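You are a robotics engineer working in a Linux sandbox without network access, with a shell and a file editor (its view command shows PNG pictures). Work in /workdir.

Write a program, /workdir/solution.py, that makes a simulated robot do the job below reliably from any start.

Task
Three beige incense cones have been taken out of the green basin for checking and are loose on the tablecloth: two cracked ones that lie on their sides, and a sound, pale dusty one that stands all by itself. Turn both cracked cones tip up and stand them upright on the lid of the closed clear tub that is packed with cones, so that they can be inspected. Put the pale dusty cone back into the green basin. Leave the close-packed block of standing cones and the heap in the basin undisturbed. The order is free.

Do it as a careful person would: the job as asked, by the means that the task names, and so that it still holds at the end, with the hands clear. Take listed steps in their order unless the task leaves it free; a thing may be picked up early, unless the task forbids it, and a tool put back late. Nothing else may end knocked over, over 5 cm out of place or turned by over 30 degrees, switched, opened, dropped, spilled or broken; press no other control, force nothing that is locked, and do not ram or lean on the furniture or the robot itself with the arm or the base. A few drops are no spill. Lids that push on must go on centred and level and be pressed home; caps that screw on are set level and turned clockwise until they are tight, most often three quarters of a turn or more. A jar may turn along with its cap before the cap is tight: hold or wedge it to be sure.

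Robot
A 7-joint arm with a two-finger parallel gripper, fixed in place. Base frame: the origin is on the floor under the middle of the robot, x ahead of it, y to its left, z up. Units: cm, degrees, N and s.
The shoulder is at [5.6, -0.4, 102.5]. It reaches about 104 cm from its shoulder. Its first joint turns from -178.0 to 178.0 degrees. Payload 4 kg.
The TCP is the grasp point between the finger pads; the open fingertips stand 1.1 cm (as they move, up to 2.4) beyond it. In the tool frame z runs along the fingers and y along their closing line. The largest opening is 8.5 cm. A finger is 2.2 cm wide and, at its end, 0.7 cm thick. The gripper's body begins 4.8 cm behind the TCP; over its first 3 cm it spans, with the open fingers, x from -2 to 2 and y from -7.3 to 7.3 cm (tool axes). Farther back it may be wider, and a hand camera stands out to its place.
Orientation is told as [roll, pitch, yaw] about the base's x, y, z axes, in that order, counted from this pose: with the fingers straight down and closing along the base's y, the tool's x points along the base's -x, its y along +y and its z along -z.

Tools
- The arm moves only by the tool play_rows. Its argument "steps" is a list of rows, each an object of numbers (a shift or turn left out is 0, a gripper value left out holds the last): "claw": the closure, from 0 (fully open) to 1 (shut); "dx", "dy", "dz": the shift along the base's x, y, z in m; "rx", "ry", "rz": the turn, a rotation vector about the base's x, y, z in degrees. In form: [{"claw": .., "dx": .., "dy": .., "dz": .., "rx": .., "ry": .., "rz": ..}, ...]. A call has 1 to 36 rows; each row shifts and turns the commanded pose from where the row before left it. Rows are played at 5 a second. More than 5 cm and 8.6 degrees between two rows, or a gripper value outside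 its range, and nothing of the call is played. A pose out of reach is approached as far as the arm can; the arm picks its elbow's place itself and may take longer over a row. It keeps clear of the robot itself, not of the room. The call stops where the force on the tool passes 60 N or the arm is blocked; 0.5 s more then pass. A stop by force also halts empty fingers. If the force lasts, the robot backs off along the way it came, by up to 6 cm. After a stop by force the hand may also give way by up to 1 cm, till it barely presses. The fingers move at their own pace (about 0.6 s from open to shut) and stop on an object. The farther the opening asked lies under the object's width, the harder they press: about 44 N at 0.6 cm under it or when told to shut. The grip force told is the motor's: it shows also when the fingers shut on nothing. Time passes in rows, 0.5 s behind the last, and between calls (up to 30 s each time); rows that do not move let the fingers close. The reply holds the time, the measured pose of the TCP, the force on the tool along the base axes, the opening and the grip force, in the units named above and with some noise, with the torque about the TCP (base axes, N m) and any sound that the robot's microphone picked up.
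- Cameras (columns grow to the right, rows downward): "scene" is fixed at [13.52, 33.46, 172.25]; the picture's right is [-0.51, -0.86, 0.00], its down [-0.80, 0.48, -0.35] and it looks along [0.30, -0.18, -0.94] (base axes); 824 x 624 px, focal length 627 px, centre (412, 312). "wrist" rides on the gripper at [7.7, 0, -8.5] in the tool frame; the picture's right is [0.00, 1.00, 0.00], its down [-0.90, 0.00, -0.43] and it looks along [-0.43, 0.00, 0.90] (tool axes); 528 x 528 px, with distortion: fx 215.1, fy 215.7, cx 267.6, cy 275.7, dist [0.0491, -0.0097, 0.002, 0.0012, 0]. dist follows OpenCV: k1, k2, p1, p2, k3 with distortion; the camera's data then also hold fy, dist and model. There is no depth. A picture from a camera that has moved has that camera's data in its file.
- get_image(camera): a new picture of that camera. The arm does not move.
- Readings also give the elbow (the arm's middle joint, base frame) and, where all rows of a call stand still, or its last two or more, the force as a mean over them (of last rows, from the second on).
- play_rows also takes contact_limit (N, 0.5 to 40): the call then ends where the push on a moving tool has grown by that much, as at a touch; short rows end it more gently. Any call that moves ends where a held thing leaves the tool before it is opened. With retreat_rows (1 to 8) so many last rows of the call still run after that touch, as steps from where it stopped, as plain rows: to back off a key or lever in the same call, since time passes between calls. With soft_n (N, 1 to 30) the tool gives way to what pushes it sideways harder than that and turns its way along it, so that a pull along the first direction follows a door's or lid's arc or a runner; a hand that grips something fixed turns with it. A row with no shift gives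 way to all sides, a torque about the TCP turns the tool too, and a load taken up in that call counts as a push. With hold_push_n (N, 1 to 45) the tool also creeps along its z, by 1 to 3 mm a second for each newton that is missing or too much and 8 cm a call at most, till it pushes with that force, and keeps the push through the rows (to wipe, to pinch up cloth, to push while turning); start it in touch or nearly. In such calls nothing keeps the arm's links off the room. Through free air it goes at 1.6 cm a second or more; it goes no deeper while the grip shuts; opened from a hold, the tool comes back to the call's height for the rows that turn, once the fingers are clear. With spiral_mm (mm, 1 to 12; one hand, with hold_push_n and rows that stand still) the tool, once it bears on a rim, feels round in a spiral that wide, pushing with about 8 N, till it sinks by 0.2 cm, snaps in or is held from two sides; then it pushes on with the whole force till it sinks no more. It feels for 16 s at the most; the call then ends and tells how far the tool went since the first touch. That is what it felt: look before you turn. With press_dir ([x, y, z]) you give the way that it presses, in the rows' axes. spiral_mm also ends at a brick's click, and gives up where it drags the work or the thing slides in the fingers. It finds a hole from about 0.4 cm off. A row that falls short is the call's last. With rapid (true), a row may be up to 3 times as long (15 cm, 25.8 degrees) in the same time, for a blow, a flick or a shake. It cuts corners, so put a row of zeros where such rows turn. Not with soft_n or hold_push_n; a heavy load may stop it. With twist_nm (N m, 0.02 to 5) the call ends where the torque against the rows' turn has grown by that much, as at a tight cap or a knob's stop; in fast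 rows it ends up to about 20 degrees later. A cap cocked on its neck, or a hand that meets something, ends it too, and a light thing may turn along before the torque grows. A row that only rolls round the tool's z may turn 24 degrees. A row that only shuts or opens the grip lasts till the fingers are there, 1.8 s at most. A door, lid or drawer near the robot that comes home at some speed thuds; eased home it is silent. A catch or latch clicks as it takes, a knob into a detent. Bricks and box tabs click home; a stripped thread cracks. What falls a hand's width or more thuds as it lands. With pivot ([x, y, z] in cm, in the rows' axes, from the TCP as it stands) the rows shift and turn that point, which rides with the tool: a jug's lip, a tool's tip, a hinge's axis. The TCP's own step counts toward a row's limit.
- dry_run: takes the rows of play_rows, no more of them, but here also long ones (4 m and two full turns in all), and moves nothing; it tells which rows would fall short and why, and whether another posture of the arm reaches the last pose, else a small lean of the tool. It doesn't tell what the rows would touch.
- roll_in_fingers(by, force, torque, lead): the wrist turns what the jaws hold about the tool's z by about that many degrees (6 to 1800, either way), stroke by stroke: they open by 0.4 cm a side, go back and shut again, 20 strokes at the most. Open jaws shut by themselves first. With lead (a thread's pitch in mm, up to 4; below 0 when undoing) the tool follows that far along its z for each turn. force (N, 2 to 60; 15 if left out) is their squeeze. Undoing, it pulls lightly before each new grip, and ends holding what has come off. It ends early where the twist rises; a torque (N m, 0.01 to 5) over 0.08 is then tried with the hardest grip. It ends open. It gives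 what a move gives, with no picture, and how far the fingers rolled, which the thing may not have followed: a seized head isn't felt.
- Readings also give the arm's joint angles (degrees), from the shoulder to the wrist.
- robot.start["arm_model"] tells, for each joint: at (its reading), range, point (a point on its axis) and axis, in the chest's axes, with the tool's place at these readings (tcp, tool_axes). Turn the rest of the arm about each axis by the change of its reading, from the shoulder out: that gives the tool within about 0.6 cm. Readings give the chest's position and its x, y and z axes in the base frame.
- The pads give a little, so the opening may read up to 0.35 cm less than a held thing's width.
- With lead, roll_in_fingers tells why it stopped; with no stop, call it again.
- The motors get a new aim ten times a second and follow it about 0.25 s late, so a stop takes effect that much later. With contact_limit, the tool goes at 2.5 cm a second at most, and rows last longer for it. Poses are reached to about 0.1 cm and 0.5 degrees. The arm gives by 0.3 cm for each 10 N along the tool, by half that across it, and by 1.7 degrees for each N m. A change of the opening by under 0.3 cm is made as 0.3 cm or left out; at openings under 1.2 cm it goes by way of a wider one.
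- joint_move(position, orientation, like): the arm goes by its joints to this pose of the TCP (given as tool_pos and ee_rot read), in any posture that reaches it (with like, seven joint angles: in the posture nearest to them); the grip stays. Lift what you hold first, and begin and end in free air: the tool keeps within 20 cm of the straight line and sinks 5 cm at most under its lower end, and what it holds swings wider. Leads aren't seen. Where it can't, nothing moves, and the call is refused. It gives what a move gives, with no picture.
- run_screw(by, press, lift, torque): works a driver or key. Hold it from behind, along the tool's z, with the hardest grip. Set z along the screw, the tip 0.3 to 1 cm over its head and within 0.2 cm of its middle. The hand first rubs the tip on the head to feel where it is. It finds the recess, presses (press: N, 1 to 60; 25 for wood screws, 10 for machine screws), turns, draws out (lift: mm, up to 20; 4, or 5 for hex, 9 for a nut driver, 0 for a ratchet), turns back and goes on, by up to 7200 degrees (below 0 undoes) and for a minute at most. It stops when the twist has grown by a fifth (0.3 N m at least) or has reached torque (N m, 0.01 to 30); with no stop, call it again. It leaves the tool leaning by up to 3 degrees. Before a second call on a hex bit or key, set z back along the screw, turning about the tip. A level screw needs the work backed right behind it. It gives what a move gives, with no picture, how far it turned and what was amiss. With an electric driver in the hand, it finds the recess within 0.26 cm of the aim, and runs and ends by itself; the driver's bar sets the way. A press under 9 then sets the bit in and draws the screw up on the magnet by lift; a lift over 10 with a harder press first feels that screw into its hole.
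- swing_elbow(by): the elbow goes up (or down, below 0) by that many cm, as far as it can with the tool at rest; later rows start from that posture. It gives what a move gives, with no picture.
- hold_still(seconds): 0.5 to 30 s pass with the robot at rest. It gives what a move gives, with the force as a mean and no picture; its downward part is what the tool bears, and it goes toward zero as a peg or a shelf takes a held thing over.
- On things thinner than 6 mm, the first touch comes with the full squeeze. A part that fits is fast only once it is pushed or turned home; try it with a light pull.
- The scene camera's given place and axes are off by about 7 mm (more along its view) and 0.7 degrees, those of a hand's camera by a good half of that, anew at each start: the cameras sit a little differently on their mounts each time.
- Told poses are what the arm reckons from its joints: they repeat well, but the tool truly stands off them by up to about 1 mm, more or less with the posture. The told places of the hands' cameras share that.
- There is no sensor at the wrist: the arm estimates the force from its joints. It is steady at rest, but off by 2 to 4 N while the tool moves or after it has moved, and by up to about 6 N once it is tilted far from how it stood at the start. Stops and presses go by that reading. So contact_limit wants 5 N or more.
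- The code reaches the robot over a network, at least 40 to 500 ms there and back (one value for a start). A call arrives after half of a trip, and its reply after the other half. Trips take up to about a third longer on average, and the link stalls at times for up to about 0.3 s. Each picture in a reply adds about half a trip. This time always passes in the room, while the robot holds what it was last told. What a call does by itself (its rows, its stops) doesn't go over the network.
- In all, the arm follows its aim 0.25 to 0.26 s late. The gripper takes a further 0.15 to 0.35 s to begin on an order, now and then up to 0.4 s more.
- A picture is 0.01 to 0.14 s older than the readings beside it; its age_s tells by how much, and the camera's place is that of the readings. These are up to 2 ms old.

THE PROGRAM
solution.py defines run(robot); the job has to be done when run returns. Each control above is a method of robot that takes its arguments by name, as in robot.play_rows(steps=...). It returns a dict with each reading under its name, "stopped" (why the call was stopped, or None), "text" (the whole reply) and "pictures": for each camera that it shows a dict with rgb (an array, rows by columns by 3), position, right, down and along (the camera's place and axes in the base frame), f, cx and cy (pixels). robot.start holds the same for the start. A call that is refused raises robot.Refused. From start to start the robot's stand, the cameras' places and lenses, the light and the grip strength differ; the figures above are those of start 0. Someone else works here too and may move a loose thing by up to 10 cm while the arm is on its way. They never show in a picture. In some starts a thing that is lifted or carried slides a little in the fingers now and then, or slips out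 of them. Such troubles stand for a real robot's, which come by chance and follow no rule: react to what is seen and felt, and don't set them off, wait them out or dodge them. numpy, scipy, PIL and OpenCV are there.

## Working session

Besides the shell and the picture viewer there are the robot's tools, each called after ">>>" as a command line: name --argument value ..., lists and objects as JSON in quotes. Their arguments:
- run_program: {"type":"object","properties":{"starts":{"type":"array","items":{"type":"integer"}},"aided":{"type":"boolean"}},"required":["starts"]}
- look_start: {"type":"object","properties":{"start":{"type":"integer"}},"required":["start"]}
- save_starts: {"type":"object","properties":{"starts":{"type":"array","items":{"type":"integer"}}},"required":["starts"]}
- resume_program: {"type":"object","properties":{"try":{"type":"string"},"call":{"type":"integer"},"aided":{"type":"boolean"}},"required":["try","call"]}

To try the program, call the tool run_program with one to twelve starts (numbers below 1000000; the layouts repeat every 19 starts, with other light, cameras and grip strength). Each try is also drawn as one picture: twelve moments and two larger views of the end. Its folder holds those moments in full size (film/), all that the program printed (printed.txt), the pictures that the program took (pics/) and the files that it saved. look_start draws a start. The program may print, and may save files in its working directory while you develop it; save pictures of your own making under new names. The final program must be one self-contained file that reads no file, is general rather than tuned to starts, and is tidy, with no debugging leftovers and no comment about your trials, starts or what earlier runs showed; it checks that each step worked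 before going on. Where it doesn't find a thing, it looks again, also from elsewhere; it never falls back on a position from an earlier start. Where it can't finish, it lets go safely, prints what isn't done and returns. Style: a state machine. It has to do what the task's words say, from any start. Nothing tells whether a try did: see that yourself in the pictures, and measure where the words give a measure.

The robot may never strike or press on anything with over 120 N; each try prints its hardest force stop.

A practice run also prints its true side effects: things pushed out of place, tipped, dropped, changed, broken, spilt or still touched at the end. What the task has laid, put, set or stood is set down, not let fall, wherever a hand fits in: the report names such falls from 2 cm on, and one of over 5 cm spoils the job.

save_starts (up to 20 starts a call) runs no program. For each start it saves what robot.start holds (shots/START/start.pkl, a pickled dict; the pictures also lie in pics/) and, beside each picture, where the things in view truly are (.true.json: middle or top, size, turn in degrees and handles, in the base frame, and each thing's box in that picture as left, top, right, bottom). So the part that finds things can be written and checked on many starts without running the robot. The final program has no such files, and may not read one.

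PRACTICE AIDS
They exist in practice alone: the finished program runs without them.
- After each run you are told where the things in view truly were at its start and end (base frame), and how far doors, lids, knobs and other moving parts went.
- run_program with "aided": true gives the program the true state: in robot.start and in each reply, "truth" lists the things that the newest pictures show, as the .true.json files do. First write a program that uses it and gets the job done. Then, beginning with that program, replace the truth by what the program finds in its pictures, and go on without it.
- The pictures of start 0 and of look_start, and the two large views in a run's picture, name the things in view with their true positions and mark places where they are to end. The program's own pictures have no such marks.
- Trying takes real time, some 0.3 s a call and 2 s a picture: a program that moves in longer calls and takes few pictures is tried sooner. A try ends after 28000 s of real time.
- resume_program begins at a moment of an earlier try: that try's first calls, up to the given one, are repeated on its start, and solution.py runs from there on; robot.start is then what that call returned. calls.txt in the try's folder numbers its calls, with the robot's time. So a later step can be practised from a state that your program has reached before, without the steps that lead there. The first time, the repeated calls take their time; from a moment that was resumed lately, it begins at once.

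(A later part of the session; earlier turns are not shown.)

```bash
cd /workdir && cat src/p2_things.py src/p3_cones.py
```

```text
# ---------------------------------------------------------------- basin and tub

def find_basin(views, rim_height=None):
    """Middle of the basin's rim, from the outline of the green in the views; None where it isn't seen."""
    outlines = []
    for view in views:
        count, labels, stats, _ = cv2.connectedComponentsWithStats(opened(view.green, 2))
        areas = stats[1:, cv2.CC_STAT_AREA]
        if count < 2 or areas.max() < 1500:
            continue
        green = np.isin(labels, 1 + np.flatnonzero(areas > 0.2 * areas.max())).astype(np.uint8)
        edge = np.vstack(cv2.findContours(green, cv2.RETR_EXTERNAL, cv2.CHAIN_APPROX_NONE)[0])
        hull, edge = cv2.convexHull(edge), edge.reshape(-1, 2)[::3].astype(float)
        outer = np.array([cv2.pointPolygonTest(hull, tuple(pixel), True) < 1.5 for pixel in edge])
        edge = edge[outer & view.shows(edge, 4)]
        if len(edge) > 40:
            outlines.append((view, view.sight_lines(edge)))
    if not outlines:
        return None

    def rim_points(z):
        return np.vstack([view.meet(lines, z) for view, lines in outlines])

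    def residuals(middle):
        z = middle[2] if rim_height is None else rim_height
        return np.append(apart(rim_points(z), middle) - BASIN_RADIUS, 1e-3 * (middle[2] - z))

    camera, z = outlines[0][0].frame()[0], rim_height
    trial = rim_points(camera[2] - 50.0 if z is None else z)
    x, y, rest = np.linalg.lstsq(np.column_stack([2 * trial[:, :2], np.ones(len(trial))]),
                                 np.sum(trial[:, :2] ** 2, axis=1), rcond=None)[0]
    guess = np.array([x, y, trial[0, 2]])
    if z is None:
        guess = camera + (guess - camera) * BASIN_RADIUS / np.sqrt(rest + x * x + y * y)
    fit = least_squares(residuals, guess, loss="cauchy", f_scale=0.2)
    return fit.x if np.mean(np.abs(fit.fun) < 0.35) > 0.6 else None


def basin_body(basin, table, margin=0.0):
    return np.vstack([circle(at_height(basin, table), BASIN_FOOT_RADIUS + margin),
                      circle(at_height(basin, table + BASIN_HEIGHT), BASIN_RADIUS + margin)])


@dataclass
class Lid:
    middle: np.ndarray              # of its top face
    yaw: float
    score: float = 0.0              # how much of its outline was seen, from 0 to 1

    def outside(self, points):
        """Distance in plan of points from the lid's outline, negative on the lid."""
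        local = np.abs((points - self.middle) @ turned([0, 0, self.yaw]))[..., :2] - (LID_HALF - LID_CORNER)
        return np.linalg.norm(np.maximum(local, 0), axis=-1) + np.minimum(local.max(axis=-1), 0) - LID_CORNER

    def outline(self, margin=0.0):
        arcs = circle(np.zeros(3), 1.0, 24) @ turned([0, 0, 7.5])
        corners = np.sign(np.round(arcs, 6)) * (LID_HALF - LID_CORNER) + arcs * (LID_CORNER + margin)
        return self.middle + corners @ turned([0, 0, self.yaw]).T

    def tub_body(self, margin=0.0):
        return np.vstack([self.outline(margin), self.outline(margin - 0.8) - UP * LID_HEIGHT])


def lid_candidates(views, grid, z, yaws, count=1):
    """The places at the level z where the views best show a light, rounded square of the lid's size."""
    points, slopes = grid.points(z), np.zeros((2, grid.size, grid.size), np.float32)
    for view in views:
        plan, seen = view.sample(view.lightness, points)
        plan = np.log(np.maximum(plan, 45.0))
        plan = cv2.morphologyEx(plan, cv2.MORPH_OPEN, disc(0.5 / grid.step))
        plan = cv2.GaussianBlur(plan, (0, 0), 1.0)
        slopes += np.array(np.gradient(plan)) * (1 - grown(~seen, 0.5 / grid.step + 2)) / len(views)
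    stencil = Grid((0.0, 0.0), 1.42 * LID_HALF, grid.step).points(0.0)
    scores = []
    for yaw in yaws:
        outside = Lid(np.zeros(3), yaw).outside(stencil)
        band = np.exp(-0.5 * (outside / max(0.2, grid.step)) ** 2)
        kernels = -np.array(np.gradient(outside / grid.step)) * band * grid.step / (7.3 * LID_HALF)
        scores.append(sum(cv2.filter2D(slope, -1, kernel) for slope, kernel in zip(slopes, kernels)))
    scores, found = np.array(scores), []
    for _ in range(count):
        turn, row, column = np.unravel_index(np.argmax(scores), scores.shape)
        found.append(Lid(points[row, column], float(yaws[turn]), float(scores[turn, row, column])))
        scores[:, apart(points, points[row, column]) < 7.0] = -1.0
    return found


def packedness(view, lid):
    """How plainly a lattice of warm dots, the packed cones, shows through a light lid."""
    square = Grid((0.0, 0.0), 3.6, 0.15).points(0.0) @ turned([0, 0, lid.yaw]).T
    light, seen = view.sample(view.lightness, lid.middle + 1.25 * square)
    if not seen.all() or np.percentile(light, 15) < max(95.0, 0.7 * np.median(light)):
        return 0.0
    warmth = view.sample(view.colours[0] - view.colours[2], lid.middle + square - UP * 4.0)[0]
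    warmth = np.clip(warmth - np.median(warmth), -8.0, 8.0)
    spectrum = np.abs(np.fft.fft2(warmth - warmth.mean(), (147, 147))) / warmth.size
    return float(np.sqrt(spectrum[0, 10:14].max() * spectrum[10:14, 0].max()))


def find_packed_tub(scene_view, near, half, z):
    """The lid of the tub that is packed with cones, or None."""
    candidates = lid_candidates([scene_view], Grid(near, half, 0.3), z, np.arange(0.0, 90.0, 6.0), 6)
    merits = [packedness(scene_view, lid) if lid.score > 0.4 else 0.0 for lid in candidates]
    return candidates[int(np.argmax(merits))] if max(merits) > 0.8 else None


def refine_lid(views, lid, z, reach=2.5):
    return lid_candidates(views, Grid(lid.middle, 1.42 * LID_HALF + reach, 0.125), z,
                          lid.yaw + np.arange(-9.0, 9.1, 3.0))[0]


# ---------------------------------------------------------------- cones

@dataclass
class Cone:
    base: np.ndarray                # middle of its foot
    axis: np.ndarray                # from the foot to the tip
    radius: float = CONE_RADIUS
    length: float = CONE_LENGTH
    floor: float = 0.0              # height of what it rests on
    misfit: float = 0.0             # share of its outline that the pictures contradict
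    yellowness: float = 0.0

    @classmethod
    def resting(cls, middle, azimuth, floor, radius=CONE_RADIUS, length=CONE_LENGTH):
        """A cone that lies with its tip toward azimuth, or stands where that is None."""
        if azimuth is None:
            return cls(at_height(middle, floor), UP, radius, length, floor)
        dip = np.arctan2(radius - CONE_TIP_RADIUS, length - CONE_TIP_RADIUS)
        axis = heading(azimuth) * np.cos(dip) - UP * np.sin(dip)
        base = at_height(at_height(middle, 0.0) - axis * length / 2, floor + radius * np.cos(dip))
        return cls(base, axis, radius, length, floor)

    @property
    def middle(self):
        return self.base + self.axis * self.length / 2

    @property
    def standing(self):
        return self.axis[2] > 0.7

    @property
    def azimuth(self):
        return None if self.standing else azimuth_of(self.axis)

    def surface(self):
        across = unit(np.cross(self.axis, UP if abs(self.axis[2]) < 0.9 else np.array([1.0, 0.0, 0.0])))
        ring = circle(np.zeros(3), 1.0, 20)[:, :2] @ np.array([across, np.cross(self.axis, across)])
        shoulder = self.base + self.axis * (self.length - CONE_TIP_RADIUS)
        return np.vstack([self.base + ring * self.radius, shoulder + ring[::2] * CONE_TIP_RADIUS,
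                          self.base + self.axis * self.length + ring[::4] * 0.4 * CONE_TIP_RADIUS])

    def balls(self):
        """Rows of x, y, z and radius that fill the cone."""
        share = np.linspace(0.12, 0.92, 5)
        return np.column_stack([self.base + np.outer(share, self.axis * self.length),
                                self.radius + share * (CONE_TIP_RADIUS - self.radius)])

    def into(self, place, axes):
        """The cone as seen from a frame."""
        return replace(self, base=(self.base - place) @ axes, axis=self.axis @ axes)

    def out_of(self, place, axes):
        return replace(self, base=place + axes @ self.base, axis=axes @ self.axis)


class Patch:
    """The pixels of a view around a place, and how much each says for a cone there."""

    def __init__(self, view, middle, hidden):
        self.view, self.scale = view, view.scale_at(middle)
        rim = view.project(np.vstack([circle(middle + UP * rise, 3.0, 12) for rise in (-1.3, 2.2)]))
        low = np.clip(rim.min(axis=0), 0, view.shape[::-1]).astype(int)
        high = np.clip(rim.max(axis=0), 0, view.shape[::-1]).astype(int)
        self.stride = 1 + int(np.sqrt(np.prod(high - low)) / 110)
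        window = np.s_[low[1]:high[1]:self.stride, low[0]:high[0]:self.stride]
        rows, columns = np.mgrid[window]
        shown = ~hidden[window]
        self.pixels = np.column_stack([columns[shown], rows[shown]]).astype(np.float32)
        self.beige, self.yellowness = view.beige[window][shown], view.yellowness[window][shown]
        # White says little: it may be the cloth's pattern or the lid, but also a glaring tip.
        self.weight = 1.0 - 0.55 * ramp(view.lightness[window][shown], 150.0, 210.0) * (1.0 - self.beige)

    def hull(self, cone):
        return cv2.convexHull(self.view.project(cone.surface()).astype(np.float32)).reshape(-1, 2)

    def outside(self, cone):
        """How many pixels each pixel lies outside the cone's outline, which blur widens a little."""
        hull = self.hull(cone)
        edges = np.roll(hull, -1, axis=0) - hull
        normals = edges[:, ::-1] * [1.0, -1.0] / (np.linalg.norm(edges, axis=1, keepdims=True) + 1e-9)
        return np.max(self.pixels @ normals.T - np.sum(hull * normals, axis=1), axis=1) - 0.5

    def errors(self, cone):
        return self.weight * (ramp(self.outside(cone), 1.1 * self.stride, -1.1 * self.stride) - self.beige)

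    def share_seen(self, cone):
        return np.sum(self.outside(cone) < 0) * self.stride ** 2 / (cv2.contourArea(self.hull(cone)) + 1.0)

    def misfit(self, cone):
        outside = self.outside(cone)
        return np.sum(self.errors(cone)[outside < 0.4 * self.scale] ** 2) / (np.sum(outside < 0) + 1.0)


def fit_cone(patches, build, spread):
    """Fit build(values) to the patches; the values are expected near zero, within spread."""
    def residuals(state):
        cone = build((state - 10.0) * spread)
        return np.concatenate([patch.errors(cone) for patch in patches] + [state - 10.0])

    state = least_squares(residuals, np.full(len(spread), 10.0), diff_step=1e-3, x_scale=0.1,
                          ftol=1e-3, xtol=1e-5, max_nfev=30).x
    cone = build((state - 10.0) * spread)
    seeing = [patch for patch in patches if patch.share_seen(cone) > 0.5]
    if not seeing:
        return replace(cone, misfit=1.0)
    colours = np.concatenate([patch.yellowness[patch.outside(cone) < -1.0] for patch in seeing] + [[0.0]])
    return replace(cone, misfit=float(np.mean([patch.misfit(cone) for patch in seeing])),
                   yellowness=float(np.median(colours)))


def fit_resting(patches, guess, sure_of_size=False):
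    def build(values):
        azimuth = None if guess.standing else guess.azimuth + values[2]
        return Cone.resting(guess.middle[:2] + values[:2], azimuth, guess.floor,
                            guess.radius + values[3], guess.length + values[4])

    return fit_cone(patches, build, np.array([2.0, 2.0, 60.0] + ([0.02, 0.03] if sure_of_size else [0.05, 0.12])))


def fit_held(patch, held, place, axes):
    """The cone between the fingers in the tool frame, starting from where it was held before."""
    pinch = held.base + held.axis * 0.8

    def build(values):
        axis = turned([0.0, values[3], 0.0]) @ unit(held.axis + [0.0, np.radians(values[4]), 0.0])
        return replace(held, base=pinch + values[:3] - axis * 0.8, axis=axis).out_of(place, axes)

    return fit_cone([patch], build, np.array([0.25, 0.2, 0.25, 10.0, 10.0])).into(place, axes)


def beige_spots(view, hidden, z):
    """Middle, on the level z, and direction of each beige spot that is about a cone's size."""
    count, labels, stats, centres = cv2.connectedComponentsWithStats(opened((view.beige > 0.5) & ~hidden, 1))
    spots = []
    for index in range(1, count):
        x, y = centres[index]
        corner = view.on_level([[x, y], [x + 1, y], [x, y + 1]], z)
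        area = stats[index, cv2.CC_STAT_AREA] * np.linalg.norm(np.cross(*(corner[1:] - corner[0])))
        if 0.8 < area < 16.0 and stats[index, cv2.CC_STAT_AREA] > 20:
            plan = view.on_level(np.argwhere(labels == index)[:, ::-1], z)[:, :2]
            spread, directions = np.linalg.eigh(np.cov(plan.T))
            if spread[1] < 2.6 ** 2:
                spots.append((corner[0], azimuth_of(directions[:, 1])))
    return spots


def find_cones(views, hidden, floor, possible):
    """The cones on a floor that at least two hand views agree on; possible(point) says where one may be."""
    hidden, cones, refused = [mask.copy() for mask in hidden], [], []
    for index, view in enumerate(views):
        for middle, azimuth in beige_spots(view, hidden[index], floor + 1.0):
            if (not possible(middle) or any(apart(middle, place) < 1.0 for place in refused)
                    or any(apart(middle, cone.middle) < 1.3 for cone in cones)):
                continue
            guesses = [Cone.resting(middle, way, floor) for way in (None, azimuth, azimuth + 180.0)]
            patches = [Patch(other, middle, mask) for other, mask in zip(views, hidden)]
            patches = [patch for patch in patches if patch.share_seen(guesses[1]) > 0.4]
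            fits = [fit_resting(patches, guess) for guess in guesses] if len(patches) > 1 else []
            cone = min(fits, key=lambda fit: fit.misfit, default=None)
            if cone is None or cone.misfit > 0.3 or not possible(cone.middle):
                refused.append(middle)
                continue
            cones.append(cone)
            for other, mask in zip(views, hidden):
                mask |= grown(other.covered_by(cone.surface()), 1) > 0
    return cones


def heap_heights(views, grid, table):
    """Height of the heap over a grid: the level at which the views agree best."""
    levels, costs = table + np.arange(0.4, 8.0, 0.15), []
    for z in levels:
        plans = np.array([view.sample(view.colours[1], grid.points(z))[0] for view in views])
        plans /= np.array([cv2.GaussianBlur(plan, (0, 0), 2.0 / grid.step) for plan in plans]) + 10.0
        costs.append(cv2.GaussianBlur(np.minimum(plans.std(axis=0), 0.15), (0, 0), 0.3 / grid.step))
    return cv2.medianBlur(levels[np.argmin(costs, axis=0)].astype(np.float32), 5)


def hollow_in_heap(views, near, table):
    """A place on the heap from where a cone can't tumble far, with the height that its foot may go to."""
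    grid = Grid(near, 7.0, 0.125)
    heights = heap_heights(views, grid, table)
    foot = np.maximum(cv2.dilate(heights, disc(1.0 / grid.step)), cv2.dilate(heights, disc(2.2 / grid.step)) - 1.0)
    tumble = foot - cv2.GaussianBlur(heights, (0, 0), 1.8 / grid.step)
    distance = apart(grid.points(table), near)
    row, column = np.unravel_index(np.argmin(tumble + 0.05 * distance + 9.0 * (distance > 3.0)), heights.shape)
    return grid.place([column, row], float(foot[row, column]))
```

```bash
cd /workdir && cat dev/base.py dev/e3.py sheet.py t_cal.py t_heap.py
```

```text
import pickle,cv2,numpy as np
from scipy.spatial.transform import Rotation as Rot
np.set_printoptions(precision=2,suppress=True,linewidth=200)
R0=np.diag([-1.,1,-1])
def toolR(e): return Rot.from_euler('xyz',e,degrees=True).as_matrix()@R0
def euler(R): return Rot.from_matrix(R@R0).as_euler('xyz',degrees=True)
def pose(az,tilt):
    a=np.radians(az);t=np.radians(tilt);h=np.array([np.cos(a),np.sin(a),0]);u=np.array([0,0,1.])
    z=-(h*np.sin(t)+u*np.cos(t)); x=h*np.cos(t)-u*np.sin(t)
    return np.column_stack([x,np.cross(z,x),z])
class H:
    def __init__(s,robot): s.r=robot; s.last=robot.start; s.log=[]; s.claw=0
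    def take(s,rep,tag=''):
        s.last=rep
        print(tag,rep['clock'],rep['tool_pos'],rep['ee_rot'],'F',rep['force'],'gap',rep['finger_gap'],rep['gripper_force'],rep.get('joint angles'),rep['stopped'],list(rep.get('pictures',{})))
        return rep
    @property
    def p(s): return np.array(s.last['tool_pos'])
    @property
    def R(s): return toolR(s.last['ee_rot'])
    def move(s,p,R=None,step=4,turn=8,claw=None,tag='move',**kw):
        if R is None: R=s.R
        d=np.array(p)-s.p; w=Rot.from_matrix(R@s.R.T).as_rotvec(degrees=True)
        n=int(max(1,np.ceil(np.linalg.norm(d)/step),np.ceil(np.linalg.norm(w)/turn)))
        row=dict(zip(['dx','dy','dz','rx','ry','rz'],map(float,np.r_[d/100/n,w/n])))
        if claw is not None: row['claw']=claw
        r=s.take(s.r.play_rows(steps=[row]*n,**kw),tag); print('    err',s.p-p,Rot.from_matrix(s.R@R.T).as_rotvec(degrees=True)); return r
    def grip(s,c): return s.take(s.r.play_rows(steps=[{'claw':c}]),'grip')
    def jm(s,p,R,like=None):
        kw={} if like is None else dict(like=list(map(float,like)))
        return s.take(s.r.joint_move(position=list(map(float,p)),orientation=list(map(float,euler(R))),**kw),'jm')
    def snap(s,cam='wrist',tag=''):
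        rep=s.r.get_image(camera=cam); s.log.append((tag,cam,rep))
        for t in rep.get('truth',[]):
            if t['name'] in('cracked cone','dusty cone'): print('     ',tag,t['name'],t['centre'],t['yaw'],t['tilt'],t['foot_top_z'])
        return rep
    def save(s): pickle.dump(s.log,open('log.pkl','wb'))
def run(robot):
    h=H(robot)
    try: go(h,robot)
    finally: h.save()
def heap(rep):
    print([(t['name'][0],t['centre'],t['tilt']) for t in rep['truth'] if t['name'] in('incense cone','broken cone')])
def go(h,robot):
    h.jm([50,12,100],pose(135,0),like=[15,30,0,90,0,60,120])
    for rows in ([dict(dz=-.05),dict(rz=-90)],[dict(dz=-.05),dict(rz=170),dict(dx=.6)],[dict(rz=-170),dict(rz=-170),dict(rz=-50)]):
        r=robot.dry_run(steps=rows); print({k:v for k,v in r.items() if k not in('truth','pictures')})
    def look(P,az,t,d,tag):
        R=pose(az,t); h.move(np.array(P)-R[:,2]*d-R@[7.7,0,-8.5],R); h.snap(tag=tag); h.snap('scene',tag)
    look([53.7,13.6,76],135,0,27,'s0'); look([56,10,76],75,14,26,'s1'); look([50,17,76],15,-14,27,'s2'); look([54,14,76],-45,8,26,'s3')
    h.move(h.p+[0,0,5],pose(20,0))
    for k,(dx,dy) in enumerate(((4,0),(0,4),(-4,0),(0,-4))):
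        look([37+dx,32+dy,80],20,0,20,f'h{k}')
    heap(h.log[-2][2])
    R=pose(-45,0); P=np.array([45.2,17,76+1.6+2.37])
    h.move(P+[0,0,12],R,claw=.62); h.move(P+[0,0,4],R); h.snap(tag='pre'); h.move(P,R,step=1.5); h.snap(tag='at')
    h.grip(1); h.snap(tag='grip'); h.move(P+[0,0,2],R,step=1); h.snap(tag='lift')
    h.move(P+[0,0,10.5],R); h.move([37,32,P[2]+10.5],R); heap(h.snap(tag='over'))
    h.move([37,32,P[2]+7],R); h.snap(tag='low')
    h.move([37,32,P[2]+1],R,step=.2,contact_limit=5,tag='touch'); heap(h.snap(tag='down'))
    h.grip(.68); heap(h.snap(tag='open'))
    h.move(h.p+[0,0,8],R,step=1.5); heap(h.snap(tag='off'))
import sys,pickle,cv2,numpy as np
def sheet(ims,cols,out):
    while len(ims)%cols: ims.append(np.zeros_like(ims[0]))
    cv2.imwrite(out,np.vstack([np.hstack(ims[i:i+cols]) for i in range(0,len(ims),cols)]))
if __name__=='__main__':
    L=pickle.load(open(sys.argv[1]+'/log.pkl','rb')); tags=sys.argv[2].split(','); crop=eval(sys.argv[3]) if len(sys.argv)>3 else None
    cols=int(sys.argv[4]) if len(sys.argv)>4 else 3
    ims=[]
    for tag,cam,rep in L:
        if cam=='wrist' and (tag in tags or tags==['all']):
            im=rep['pictures'][cam]['rgb'][...,::-1].copy()
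            if crop: x,y,w,h,k=crop; im=cv2.resize(im[y:y+h,x:x+w],None,fx=k,fy=k,interpolation=cv2.INTER_CUBIC)
            cv2.putText(im,tag,(5,20),0,.7,(0,255,255),2); ims.append(im)
    sheet(ims,cols,'v/a.jpg')
import pickle,json,time
exec(''.join(open(f'src/{n}.py').read() for n in('p0_head','p1_view','p2_things','p3_cones')))
np.set_printoptions(precision=2,suppress=True,linewidth=200)
L=pickle.load(open('runs/002_start0/log.pkl','rb'))
mw,ms=np.zeros(6),np.zeros(6)
V={(t,c):View(r['pictures'][c],mw if c=='wrist' else ms,c=='wrist') for t,c,r in L}
hv=[V[t,'wrist'] for t in('s0','s1','s2','s3','s4','c1')]
t0=time.time()
z=calibrate(hv,V['sc','scene'],np.array([54,13,0.]),74.8); print(z,mw,ms,time.time()-t0)
lid=find_packed_tub(V['sc','scene'],[50,10],60,z+LID_HEIGHT); print(lid)
if lid is None: lid=Lid(np.array([63,3,z+6.1]),42.)
lid=refine_lid(hv[:5],lid,z+LID_HEIGHT); print(lid)
b=find_basin([V['sc','scene']],z+BASIN_WIDEST);print(b,find_basin(hv[:4],z+BASIN_WIDEST))
def hid(v):
    m=v.covered_by(lid.tub_body(.3))|v.covered_by(circle(b,BASIN_RADIUS)); m[FINGER_ROW+20:]=1; return m
for vs in (hv[:5],hv[1:3],hv[2:4],[V['c1','wrist'],V['c2','wrist']]):
    t0=time.time()
    for c in find_cones(vs,[hid(v) for v in vs],z,lambda p:apart(p,[54,13])<25): print(c.middle,c.azimuth,round(c.radius,2),round(c.length,2),round(c.misfit,3),round(c.yellowness,3))
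    print(time.time()-t0)
import pickle,json,time
exec(''.join(open(f'src/{n}.py').read() for n in('p0_head','p1_view','p2_things','p3_cones')))
np.set_printoptions(precision=2,suppress=True,linewidth=200)
L=pickle.load(open('runs/006_start19/log.pkl','rb'))
mw,ms=np.zeros(6),np.zeros(6)
V={(t,c):View(r['pictures'][c],mw if c=='wrist' else ms,c=='wrist') for t,c,r in L}
hv=[V[t,'wrist'] for t in('s0','s1','s2','s3')]
z=calibrate(hv,V['s3','scene'],np.array([54,13,0.]),77.5); print(z,mw,ms)
for t in('s0','s1','s2','s3'): print(find_packed_tub(V[t,'scene'],[50,10],60,z+LID_HEIGHT))
lid=Lid(np.array([63,3,z+6.1]),42.)
lid=refine_lid(hv,lid,z+LID_HEIGHT); print(lid)
b=find_basin([V['s3','scene']],z+BASIN_WIDEST);print(b,find_basin(hv[:4],z+BASIN_WIDEST))
def hid(v):
    m=v.covered_by(lid.tub_body(.3))|v.covered_by(circle(b,BASIN_RADIUS)); m[FINGER_ROW+20:]=1; return m
for c in find_cones(hv,[hid(v) for v in hv],z,lambda p:apart(p,[54,13])<14): print(c.middle,c.azimuth,round(c.radius,2),round(c.length,2),round(c.misfit,3),round(c.yellowness,3))
H=[V[f'h{k}','wrist'] for k in range(4)]
print(find_basin(H,z+BASIN_WIDEST))
g=Grid([37,32],7,.125); t0=time.time()
h=heap_heights(H,g,z); print(time.time()-t0, h[g.size//2-8:g.size//2+9:4,g.size//2-8:g.size//2+9:4])
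print(hollow_in_heap(H,np.array([37,32,0.]),z),hollow_in_heap(H[:3],np.array([37,32,0.]),z))
o=np.hstack([H[0].sample(H[0].rgb[...,::-1].copy(),g.points(79.))[0],cv2.applyColorMap((ramp(h,76,82)*255).astype('u1'),cv2.COLORMAP_TURBO),cv2.applyColorMap((ramp(heap_heights(H[:3],g,z),76,82)*255).astype('u1'),cv2.COLORMAP_TURBO)])
cv2.imwrite('v/a.jpg',cv2.resize(o,None,fx=3,fy=3))
```

View /workdir/start0/pics/000_scene.png

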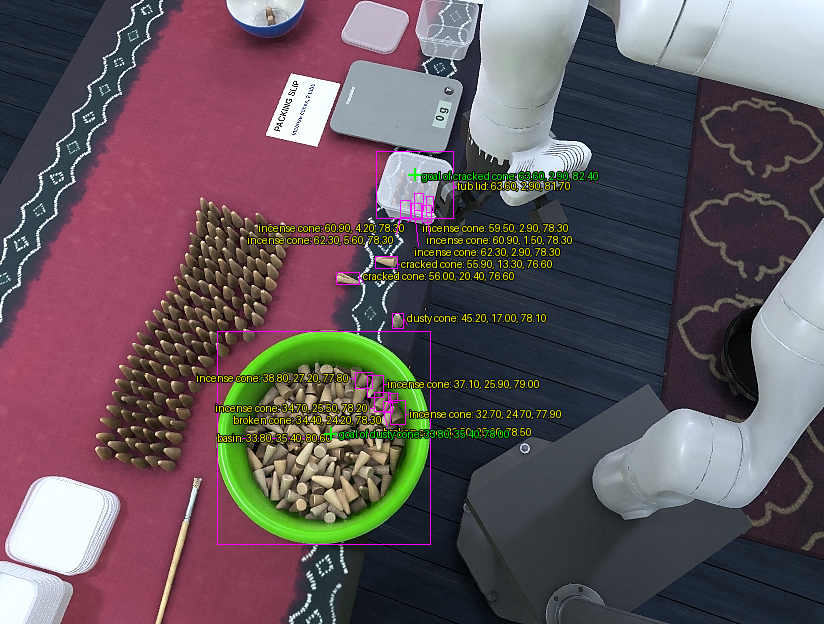

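```bash
cd /workdir && python3 sheet.py runs/006_start19 all None 4 && cat dev/e2.py && cat runs/003_start0/printed.txt | head -80 && ls runs/003_start0 runs/003_start0/film && cat kin.py util.py
```

```text
def run(robot):
    h=H(robot)
    try: go(h,robot)
    finally: h.save()
def one(h,tag,C,az,L,t,us,lat,p):
    d=np.array([np.cos(np.radians(az)),np.sin(np.radians(az)),0]); a=d*np.cos(.19)-np.array([0,0,np.sin(.19)])
    B=np.array(C)-a*L/2; R=pose(az,t)
    Q=B+a*us
    P=Q+1.1*R[:,0]; ztcp=76.12+2.4*np.cos(np.radians(t))+1.1*np.sin(np.radians(t))
    P=P+R[:,2]*(ztcp-P[2])/R[2,2]
    print('base in tool',R.T@(B-P))
    h.move(P+[0,0,12],R,claw=.6)
    h.move(P+[0,0,4],R); h.snap(tag=tag+'pre')
    h.move(P+[0,0,.7],R)
    h.move(P+[0,0,-.6],R,step=.2,contact_limit=6,tag='touch')
    h.move(P,R); h.snap(tag=tag+'at')
    h.grip(1); h.snap(tag=tag+'grip')
    h.move(P+[0,0,2],R,step=1); h.snap(tag=tag+'lift')
    h.move(P+[0,0,12],R); h.snap(tag=tag+'up')
    R2=pose(45,-p); G=np.array([63.6,2.9,82.1])-np.array([1,1,0])*.707*2.5+np.array([1,-1,0])*.707*lat
    P2=G-R2@(R.T@(B-P))
    h.move(P2+[0,0,6],R2); h.snap(tag=tag+'turned'); h.snap('scene',tag+'turned')
    h.move(P2+[0,0,1.2],R2); h.snap(tag=tag+'low')
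    h.move(P2+[0,0,-.4],R2,step=.15,contact_limit=5,tag='touch');h.snap(tag=tag+'down')
    h.grip(.62); h.snap(tag=tag+'open')
    h.move(h.p-R2[:,2]*4+[0,0,1],R2,step=1.5); h.snap(tag=tag+'back')
    h.move(h.p+[0,0,10],R2);h.snap(tag=tag+'off')
def go(h,robot):
    h.jm([50,12,100],pose(45,0),like=[-15,30,0,90,0,60,30])
    one(h,'A',[55.9,13.3,76.6],45,3.6,5,-.3,2.6,82)
    h.jm([50,15,95],pose(225,0),like=[-15,30,0,90,0,60,170])
    one(h,'B',[56.0,20.4,76.6],221,3.7,8,.3,-2.6,82)
jm 6.6 [50.0, 12.01, 100.03] [-0.2, -0.1, -134.9] F [0.7, 0.1, -0.9] gap 8.52 0.0 [2.5, 23.7, -18.6, 86.4, 7.7, 71.2, 23.0] None []
base in tool [-0.8   0.    1.74]
move 8.4 [55.25, 12.74, 90.56] [0.1, -4.9, -134.9] F [0.5, 0.1, -0.8] gap 3.44 0.0 [7.0, 38.2, -15.4, 80.4, 12.7, 67.4, 20.1] None []
    err [-0.07  0.02 -0.05] [ 0.   -0.14  0.11]
move 9.5 [55.4, 12.7, 82.64] [0.1, -4.9, -134.9] F [0.5, 0.3, 0.3] gap 3.44 0.0 [7.7, 44.3, -13.9, 85.2, 14.4, 56.6, 18.4] None []
    err [ 0.08 -0.02  0.03] [ 0.   -0.14  0.11]
      Apre cracked cone [55.9, 13.3, 76.6] -44.0 101 [75.3, 78.0]
      Apre cracked cone [56.0, 20.4, 76.6] -71.0 100 [75.1, 78.0]
      Apre dusty cone [45.2, 17.0, 78.1] -45.0 0 [76.0, 80.1]
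move 10.9 [55.33, 12.7, 79.33] [0.1, -5.0, -135.3] F [0.4, 0.4, 0.0] gap 3.44 0.0 [8.2, 47.2, -13.0, 86.6, 15.1, 52.5, 17.3] None []
    err [ 0.01 -0.02  0.02] [-0.07 -0.07 -0.29]
touch 13.1 [55.34, 12.71, 78.4] [0.0, -5.0, -135.3] F [-0.6, 0.2, 2.0] gap 3.44 0.1 [8.3, 48.0, -12.9, 86.9, 15.3, 51.4, 17.2] stopped in row 7: the force on the tool changed by as much as was asked; the commanded pose now lies on the row's line, as far along as the tool got []
    err [ 0.02 -0.01  0.39] [ 0.  -0.  -0.3]
move 14.0 [55.28, 12.75, 78.65] [0.1, -5.0, -134.8] F [0.5, 0.0, -0.3] gap 3.44 0.0 [8.3, 47.7, -13.0, 87.0, 15.4, 51.5, 17.5] None []
    err [-0.04  0.03  0.04] [-0.07 -0.07  0.21]
      Aat cracked cone [55.9, 13.3, 76.6] -44.0 101 [75.3, 78.0]
      Aat cracked cone [56.0, 20.4, 76.6] -71.0 100 [75.1, 78.0]
      Aat dusty cone [45.2, 17.0, 78.1] -45.0 0 [76.0, 80.1]
grip 15.8 [55.29, 12.74, 78.64] [0.1, -5.0, -134.8] F [0.7, 0.0, -0.1] gap 2.12 43.6 [8.3, 47.7, -13.0, 87.0, 15.4, 51.5, 17.5] None []
      Agrip cracked cone [55.9, 13.3, 76.6] -45.0 101 [75.3, 78.0]
      Agrip cracked cone [56.0, 20.4, 76.6] -71.0 100 [75.1, 78.0]
      Agrip dusty cone [45.2, 17.0, 78.1] -45.0 0 [76.0, 80.1]
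move 17.3 [55.34, 12.78, 80.62] [0.1, -5.0, -134.8] F [0.3, 0.2, -0.6] gap 2.12 43.5 [8.0, 46.0, -13.5, 86.2, 14.9, 54.0, 18.0] None []
    err [0.02 0.06 0.01] [-0.07 -0.07  0.21]
      Alift cracked cone [56.0, 13.3, 78.6] -45.0 101 [77.2, 80.0]
      Alift cracked cone [56.0, 20.4, 76.6] -71.0 100 [75.1, 78.0]
      Alift dusty cone [45.2, 17.0, 78.1] -45.0 0 [76.0, 80.1]
move 19.7 [55.31, 12.68, 90.48] [-0.3, -5.0, -135.2] F [1.1, -0.1, -1.6] gap 2.12 43.5 [6.9, 38.5, -15.1, 80.0, 12.1, 67.7, 20.4] None []
    err [-0.01 -0.04 -0.13] [ 0.21  0.21 -0.23]
      Aup cracked cone [55.9, 13.2, 88.5] -45.0 101 [87.1, 89.8]
      Aup cracked cone [56.0, 20.4, 76.6] -71.0 100 [75.1, 78.0]
      Aup dusty cone [45.2, 17.0, 78.1] -45.0 0 [76.0, 80.1]
move 23.0 [62.56, -1.89, 89.2] [0.4, 81.8, -134.4] F [1.4, 2.3, 1.3] gap 2.08 43.9 [-76.2, 97.5, -78.4, 108.4, 9.7, 11.2, 92.9] None []
    err [ 0.03 -0.04  0.06] [-0.18  0.1   0.2 ]
      Aturned cracked cone [64.0, -0.6, 89.9] -72.0 20 [87.7, 92.1]
      Aturned cracked cone [56.0, 20.4, 76.6] -71.0 100 [75.1, 78.0]
      Aturned dusty cone [45.2, 17.0, 78.1] -45.0 0 [76.0, 80.1]
      Aturned cracked cone [64.0, -0.6, 89.9] -72.0 20 [87.7, 92.0]
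      Aturned cracked cone [56.0, 20.4, 76.6] -71.0 100 [75.1, 78.0]
      Aturned dusty cone [45.2, 17.0, 78.1] -45.0 0 [76.0, 80.1]
move 25.6 [62.51, -1.8, 84.4] [-0.4, 82.3, -135.7] F [0.7, 2.5, 1.9] gap 2.08 43.7 [-76.7, 104.2, -76.1, 106.4, 13.1, 11.9, 96.3] None []
    err [-0.02  0.05  0.06] [ 0.25 -0.18 -0.3 ]
      Alow cracked cone [63.9, -0.5, 85.1] -53.0 24 [83.0, 87.2]
      Alow cracked cone [56.0, 20.4, 76.6] -71.0 100 [75.1, 78.0]
      Alow dusty cone [45.2, 17.0, 78.1] -45.0 0 [76.0, 80.1]
touch 28.7 [62.53, -1.89, 83.52] [0.3, 82.0, -134.7] F [1.8, 2.1, 3.7] gap 2.08 43.4 [-76.7, 105.0, -75.7, 105.5, 13.7, 12.8, 96.7] stopped in row 10: the force on the tool changed by as much as was asked; the commanded pose now lies on the row's line, as far along as the tool got []
    err [ 0.   -0.04  0.78] [-0.03 -0.03  0.  ]
      Adown cracked cone [63.9, -0.6, 84.2] -52.0 24 [82.1, 86.3]
      Adown cracked cone [56.0, 20.4, 76.6] -71.0 100 [75.1, 78.0]
      Adown dusty cone [45.2, 17.0, 78.1] -45.0 0 [76.0, 80.1]
grip 30.2 [62.52, -1.88, 83.51] [0.1, 82.1, -134.9] F [1.7, 2.2, 2.9] gap 3.2 0.1 [-76.7, 105.0, -75.7, 105.5, 13.7, 12.8, 96.7] None []
      Aopen cracked cone [63.2, -1.2, 83.9] -58.0 0 [82.1, 85.7]
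      Aopen cracked cone [56.0, 20.4, 76.6] -71.0 100 [75.1, 78.0]
      Aopen dusty cone [45.2, 17.0, 78.1] -45.0 0 [76.0, 80.1]
move 31.9 [59.69, -4.63, 85.05] [0.4, 82.0, -134.6] F [1.3, 1.7, 2.5] gap 3.2 0.1 [-82.3, 102.8, -75.8, 107.6, 13.4, 16.5, 95.9] None []
    err [-0.03  0.05 -0.02] [-0.04 -0.04  0.  ]
      Aback cracked cone [63.2, -1.2, 83.9] -58.0 0 [82.1, 85.7]
      Aback cracked cone [56.0, 20.4, 76.6] -71.0 100 [75.1, 78.0]
      Aback dusty cone [45.2, 17.0, 78.1] -45.0 0 [76.0, 80.1]
move 34.4 [59.7, -4.6, 95.0] [0.1, 81.9, -134.9] F [0.8, 1.2, 1.3] gap 3.2 0.0 [-81.8, 90.7, -82.0, 111.4, 8.1, 15.1, 87.5] None []
    err [ 0.01  0.03 -0.05] [-0.08  0.06  0.  ]
      Aoff cracked cone [63.2, -1.2, 83.9] -58.0 0 [82.1, 85.7]
      Aoff cracked cone [56.0, 20.4, 76.6] -71.0 100 [75.1, 78.0]
      Aoff dusty cone [45.2, 17.0, 78.1] -45.0 0 [76.0, 80.1]
jm 40.3 [50.04, 14.99, 94.96] [0.1, -0.2, 44.9] F [0.3, 0.0, -0.7] gap 3.2 0.0 [-16.7, 39.6, -60.7, 89.7, 35.6, 71.9, 175.1] None []
base in tool [-1.4  -0.    1.91]
move 42.1 [56.15, 20.47, 90.65] [-0.1, -7.8, 41.1] F [0.3, 0.1, 0.6] gap 3.52 0.1 [-11.0, 47.5, -59.2, 86.1, 44.2, 63.1, 166.1] None []
    err [ 0.03 -0.04  0.  ] [-0.21  0.09  0.09]
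move 43.5 [56.07, 20.56, 82.65] [0.0, -8.1, 41.1] F [0.4, -0.1, -0.2] gap 3.52 0.1 [-9.2, 52.9, -53.8, 91.7, 50.5, 53.0, 161.2] None []
    err [-0.05  0.05  0.  ] [ 0.07 -0.08  0.1 ]
      Bpre cracked cone [63.2, -1.2, 83.9] -58.0 0 [82.1, 85.7]
      Bpre cracked cone [56.0, 20.4, 76.6] -71.0 100 [75.1, 78.0]
      Bpre dusty cone [45.2, 17.0, 78.1] -45.0 0 [76.0, 80.1]
move 44.7 [56.12, 20.45, 79.32] [0.0, -8.1, 41.1] F [0.2, -0.6, 0.9] gap 3.52 0.0 [-8.2, 55.5, -51.1, 93.0, 53.3, 49.3, 159.1] None []
    err [-0.   -0.06 -0.03] [ 0.07 -0.08  0.1 ]
touch 47.2 [56.05, 20.58, 78.51] [0.0, -7.8, 40.8] F [-0.5, 0.6, 1.4] gap 3.12 0.3 [-7.5, 56.1, -50.3, 93.0, 53.9, 48.7, 158.3] stopped in row 7: the force on the tool changed by as much as was asked; the commanded pose now lies on the row's line, as far along as the tool got []
    err [-0.07  0.07  0.46] [-0.13  0.15 -0.2 ]
move 48.6 [56.18, 20.43, 78.59] [0.0, -7.8, 40.8] F [1.1, -0.3, 0.3] gap 3.44 0.0 [-7.7, 56.1, -50.4, 92.9, 53.8, 48.9, 158.6] None []
    err [ 0.06 -0.08 -0.06] [-0.13  0.15 -0.2 ]
      Bat cracked cone [63.2, -1.2, 83.9] -58.0 0 [82.1, 85.7]
runs/003_start0:
calls.txt
film
film.png
log.pkl
pics
printed.txt
solution.py

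runs/003_start0/film:
00_0s.png
01_7s.png
02_20s.png
03_24s.png
04_29s.png
05_34s.png
06_47s.png
07_52s.png
08_59s.png
09_60s.png
10_71s.png
11_71s.png
from util import *
class Arm:
    def __init__(s,start):
        m=start['arm_model']; s.at=np.radians(m['at']); s.lim=np.radians(m['range'])
        C=np.array(start['chest axes']).T; o=np.array(start['chest position'])
        s.pt=np.array(m['point'])@C.T+o; s.ax=np.array(m['axis'])@C.T; s.ax/=np.linalg.norm(s.ax,axis=1)[:,None]
        s.tcp=C@np.array(m['tcp'])+o; s.R=C@np.array(m['tool_axes']).T
    def fk(s,q):
        R=np.eye(3);t=np.zeros(3);P=[];A=[]
        for p,a,d in zip(s.pt,s.ax,q-s.at):
            P.append(R@p+t);A.append(R@a)
            Q=cv2.Rodrigues(a*d)[0]; t=t+R@(p-Q@p); R=R@Q
        return R@s.tcp+t,R@s.R,np.array(P),np.array(A)
    def ik(s,p,R,q,it=60):
        q=q.copy()
        for _ in range(it):
            tp,tR,P,A=s.fk(q)
            e=np.r_[(p-tp)/30,cv2.Rodrigues(R@tR.T)[0].ravel()]
            if np.linalg.norm(e)<1e-3: return q
            J=np.vstack([np.cross(A,tp-P).T/30,A.T])
            dq=J.T@np.linalg.solve(J@J.T+1e-3*np.eye(6),e)
            dq*=min(1,0.4/np.abs(dq).max())
            q=np.clip(q+dq,s.lim[:,0]+.05,s.lim[:,1]-.05)
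        return None
def pose(az,tilt):
    "camera side (tool x) toward azimuth az; body leans toward the camera side by tilt (neg: away)"
    a=np.radians(az);t=np.radians(tilt);h=np.array([np.cos(a),np.sin(a),0]);u=np.array([0,0,1.])
    z=-(h*np.sin(t)+u*np.cos(t)); x=h*np.cos(t)-u*np.sin(t)
    return np.column_stack([x,np.cross(z,x),z])
import pickle,json,cv2,numpy as np
from scipy.spatial.transform import Rotation as Rot
R0=np.diag([-1.,1,-1])
def toolR(e): return Rot.from_euler('xyz',e,degrees=True).as_matrix()@R0
```

View /workdir/v/a.jpg

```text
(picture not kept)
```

```bash
cd /workdir && python3 sheet.py runs/003_start0 Bpre,Bat,Bgrip,Bup,Bturned,Blow,Bdown,Bopen,Bback,Boff,Aturned,Aoff "(114,80,300,300,1.3)" 4 && sed -n 80,140p runs/003_start0/printed.txt && python3 -c "
import pickle
s=pickle.load(open('shots/0/start.pkl','rb'))
print({k:v for k,v in s.items() if k not in ('pictures',)})
print({k:v for k,v in s['pictures']['wrist'].items() if k!='rgb'})
"
```

```text
      Bat cracked cone [63.2, -1.2, 83.9] -58.0 0 [82.1, 85.7]
      Bat cracked cone [56.0, 20.4, 76.6] -71.0 100 [75.1, 78.0]
      Bat dusty cone [45.2, 17.0, 78.1] -45.0 0 [76.0, 80.1]
grip 50.5 [56.18, 20.43, 78.6] [0.0, -7.8, 40.8] F [0.9, -0.2, 0.4] gap 1.64 43.8 [-7.7, 56.1, -50.4, 92.9, 53.8, 48.9, 158.6] None []
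      Bgrip cracked cone [63.2, -1.2, 83.9] -58.0 0 [82.1, 85.7]
      Bgrip cracked cone [56.1, 20.2, 76.6] -61.0 101 [75.0, 78.2]
      Bgrip dusty cone [45.2, 17.0, 78.1] -45.0 0 [76.0, 80.1]
move 52.1 [56.18, 20.52, 80.61] [0.0, -8.1, 41.1] F [0.5, 1.0, -0.6] gap 1.64 43.7 [-8.5, 54.5, -52.1, 92.4, 52.1, 50.7, 160.1] None []
    err [ 0.06  0.01 -0.04] [ 0.07 -0.08  0.1 ]
      Blift cracked cone [63.2, -1.2, 83.9] -58.0 0 [82.1, 85.7]
      Blift cracked cone [56.1, 20.4, 78.6] -61.0 102 [77.0, 80.2]
      Blift dusty cone [45.2, 17.0, 78.1] -45.0 0 [76.0, 80.1]
move 53.7 [56.07, 20.49, 90.69] [0.1, -8.1, 41.2] F [0.7, -0.9, -0.1] gap 1.64 43.5 [-11.3, 47.2, -59.0, 86.5, 43.8, 62.5, 166.3] None []
    err [-0.05 -0.02  0.04] [ 0.14 -0.01  0.21]
      Bup cracked cone [63.2, -1.2, 83.9] -58.0 0 [82.1, 85.7]
      Bup cracked cone [56.0, 20.3, 88.7] -61.0 102 [87.1, 90.3]
      Bup dusty cone [45.2, 17.0, 78.1] -45.0 0 [76.0, 80.1]
move 59.3 [58.86, 1.86, 89.78] [-0.4, 82.1, -135.1] F [0.6, 2.9, 2.5] gap 1.64 43.7 [-76.9, 95.9, -75.5, 118.2, -28.0, 2.8, 130.5] None []
    err [0.07 0.09 0.03] [ 0.11 -0.03  0.3 ]
      Bturned cracked cone [63.2, -1.2, 83.9] -58.0 0 [82.1, 85.7]
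      Bturned cracked cone [60.2, 3.3, 89.8] -170.0 12 [87.7, 91.9]
      Bturned dusty cone [45.2, 17.0, 78.1] -45.0 0 [76.0, 80.1]
      Bturned cracked cone [60.2, 3.3, 89.8] -170.0 12 [87.7, 91.9]
      Bturned dusty cone [45.2, 17.0, 78.1] -45.0 0 [76.0, 80.1]
move 61.8 [58.79, 1.79, 84.98] [0.8, 81.9, -134.4] F [0.8, 1.8, 2.2] gap 1.64 44.3 [-77.5, 101.9, -71.9, 116.2, -23.5, 3.5, 133.0] None []
    err [-0.    0.02  0.03] [-0.15 -0.01 -0.19]
      Blow cracked cone [63.2, -1.2, 83.9] -58.0 0 [82.1, 85.7]
      Blow cracked cone [60.2, 3.2, 85.0] -171.0 12 [82.9, 87.1]
      Blow dusty cone [45.2, 17.0, 78.1] -45.0 0 [76.0, 80.1]
touch 64.9 [58.75, 1.8, 83.99] [1.8, 82.3, -133.3] F [1.4, 1.5, 3.4] gap 1.64 44.2 [-77.8, 103.5, -71.2, 115.4, -22.3, 4.2, 133.5] stopped in row 11: the force on the tool changed by as much as was asked; the commanded pose now lies on the row's line, as far along as the tool got []
    err [-0.04  0.03  0.64] [ 0.04 -0.39 -0.08]
      Bdown cracked cone [63.2, -1.2, 83.9] -58.0 0 [82.0, 85.7]
      Bdown cracked cone [60.1, 3.2, 84.0] -171.0 11 [82.0, 86.1]
      Bdown dusty cone [45.2, 17.0, 78.1] -45.0 0 [76.0, 80.1]
grip 66.6 [58.75, 1.81, 83.98] [0.1, 81.8, -135.0] F [0.5, 1.9, 2.0] gap 3.28 0.1 [-77.6, 102.9, -71.2, 115.6, -22.5, 3.8, 133.1] None []
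      Bopen cracked cone [63.2, -1.2, 83.9] -58.0 0 [82.1, 85.7]
      Bopen cracked cone [59.6, 2.9, 83.9] -172.0 0 [82.1, 85.8]
      Bopen dusty cone [45.2, 17.0, 78.1] -45.0 0 [76.0, 80.1]
move 68.2 [55.94, -0.95, 85.51] [-0.7, 82.3, -135.4] F [1.9, 1.3, 1.8] gap 3.28 0.0 [-83.1, 98.8, -69.3, 117.3, -22.4, 9.4, 131.4] None []
    err [-0.01  0.04 -0.03] [ 0.28 -0.15  0.29]
      Bback cracked cone [63.2, -1.2, 83.9] -58.0 0 [82.1, 85.7]
      Bback cracked cone [59.6, 2.9, 83.9] -172.0 0 [82.1, 85.8]
      Bback dusty cone [45.2, 17.0, 78.1] -45.0 0 [76.0, 80.1]
move 70.5 [56.01, -0.95, 95.43] [-0.3, 81.9, -135.5] F [1.4, 2.1, 1.3] gap 3.28 0.0 [-83.0, 86.6, -78.2, 121.6, -27.6, 7.2, 121.9] None []
    err [ 0.07  0.   -0.08] [-0.04  0.1  -0.2 ]
      Boff cracked cone [59.6, 2.9, 83.9] -172.0 0 [82.1, 85.8]
      Boff dusty cone [45.2, 17.0, 78.1] -45.0 0 [76.0, 80.1]
{'stopped': None, 'text': 'clock: 0.0\ntool_pos: [41.59, 5.75, 108.92]\nee_rot: [0.0, 0.0, 0.0]\nforce: [0.0, 0.0, 0.0]\nmoment: [0.0, 0.0, 0.0]\nfinger_gap: 8.52\ngripper_force: 0.0\njoint angles: [-47.9, 29.3, -89.8, 89.7, 29.3, 90.2, 138.3]\nelbow: [18.6, -15.59, 139.51]\nchest position: [0.0, 0.03, 102.49]\nchest axes: [[1.0, 0.0004, 0.0], [-0.0004, 1.0, 0.0], [0.0, 0.0, 1.0]]', 'clock': 0.0, 'tool_pos': [41.59, 5.75, 108.92], 'ee_rot': [0.0, 0.0, 0.0], 'force': [0.0, 0.0, 0.0], 'moment': [0.0, 0.0, 0.0], 'finger_gap': 8.52, 'gripper_force': 0.0, 'joint angles': [-47.9, 29.3, -89.8, 89.7, 29.3, 90.2, 138.3], 'elbow': [18.6, -15.59, 139.51], 'chest position': [0.0, 0.03, 102.49], 'chest axes': [[1.0, 0.0004, 0.0], [-0.0004, 1.0, 0.0], [0.0, 0.0, 1.0]], 'arm_model': {'at': [-47.9, 29.31, -89.79, 89.69, 29.28, 90.2, 138.26], 'range': [[-175.0, 175.0], [-126.0, 126.0], [-175.0, 175.0], [2.0, 145.0], [-175.0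, 175.0], [-117.0, 117.0], [-175.0, 175.0]], 'point': [[6.0, 0.0, -12.84], [5.6, -0.36, 0.0], [12.03, -8.43, 18.34], [18.56, -15.66, 37.0], [33.74, -1.36, 37.37], [41.63, 5.71, 37.41], [41.61, 5.72, 20.66]], 'axis': [[0.0, 0.0, 1.0], [0.742, 0.6704, 0.0], [-0.3282, 0.3632, -0.872], [-0.5819, 0.6495, 0.4895], [-0.7459, -0.666, -0.0029], [-0.666, 0.7459, 0.0005], [0.0007, -0.0001, 1.0]], 'slides': [False, False, False, False, False, False, False], 'tcp': [41.6, 5.72, 6.46], 'tool_axes': [[-1.0, -0.0004, 0.0007], [-0.0004, 1.0, 0.0001], [-0.0007, 0.0001, -1.0]]}}
{'position': array([ 33.93,   5.69, 117.38]), 'right': array([-1.4e-03,  1.0e+00, -3.0e-04]), 'down': array([0.9028, 0.0014, 0.4301]), 'along': array([ 4.301e-01,  3.000e-04, -9.028e-01]), 'f': 215.1, 'cx': 267.6, 'cy': 275.7, 'fy': 215.7, 'dist': array([ 0.0491, -0.0097,  0.002 ,  0.0012,  0.    ]), 'model': 'radial', 'age_s': 0.121}
```

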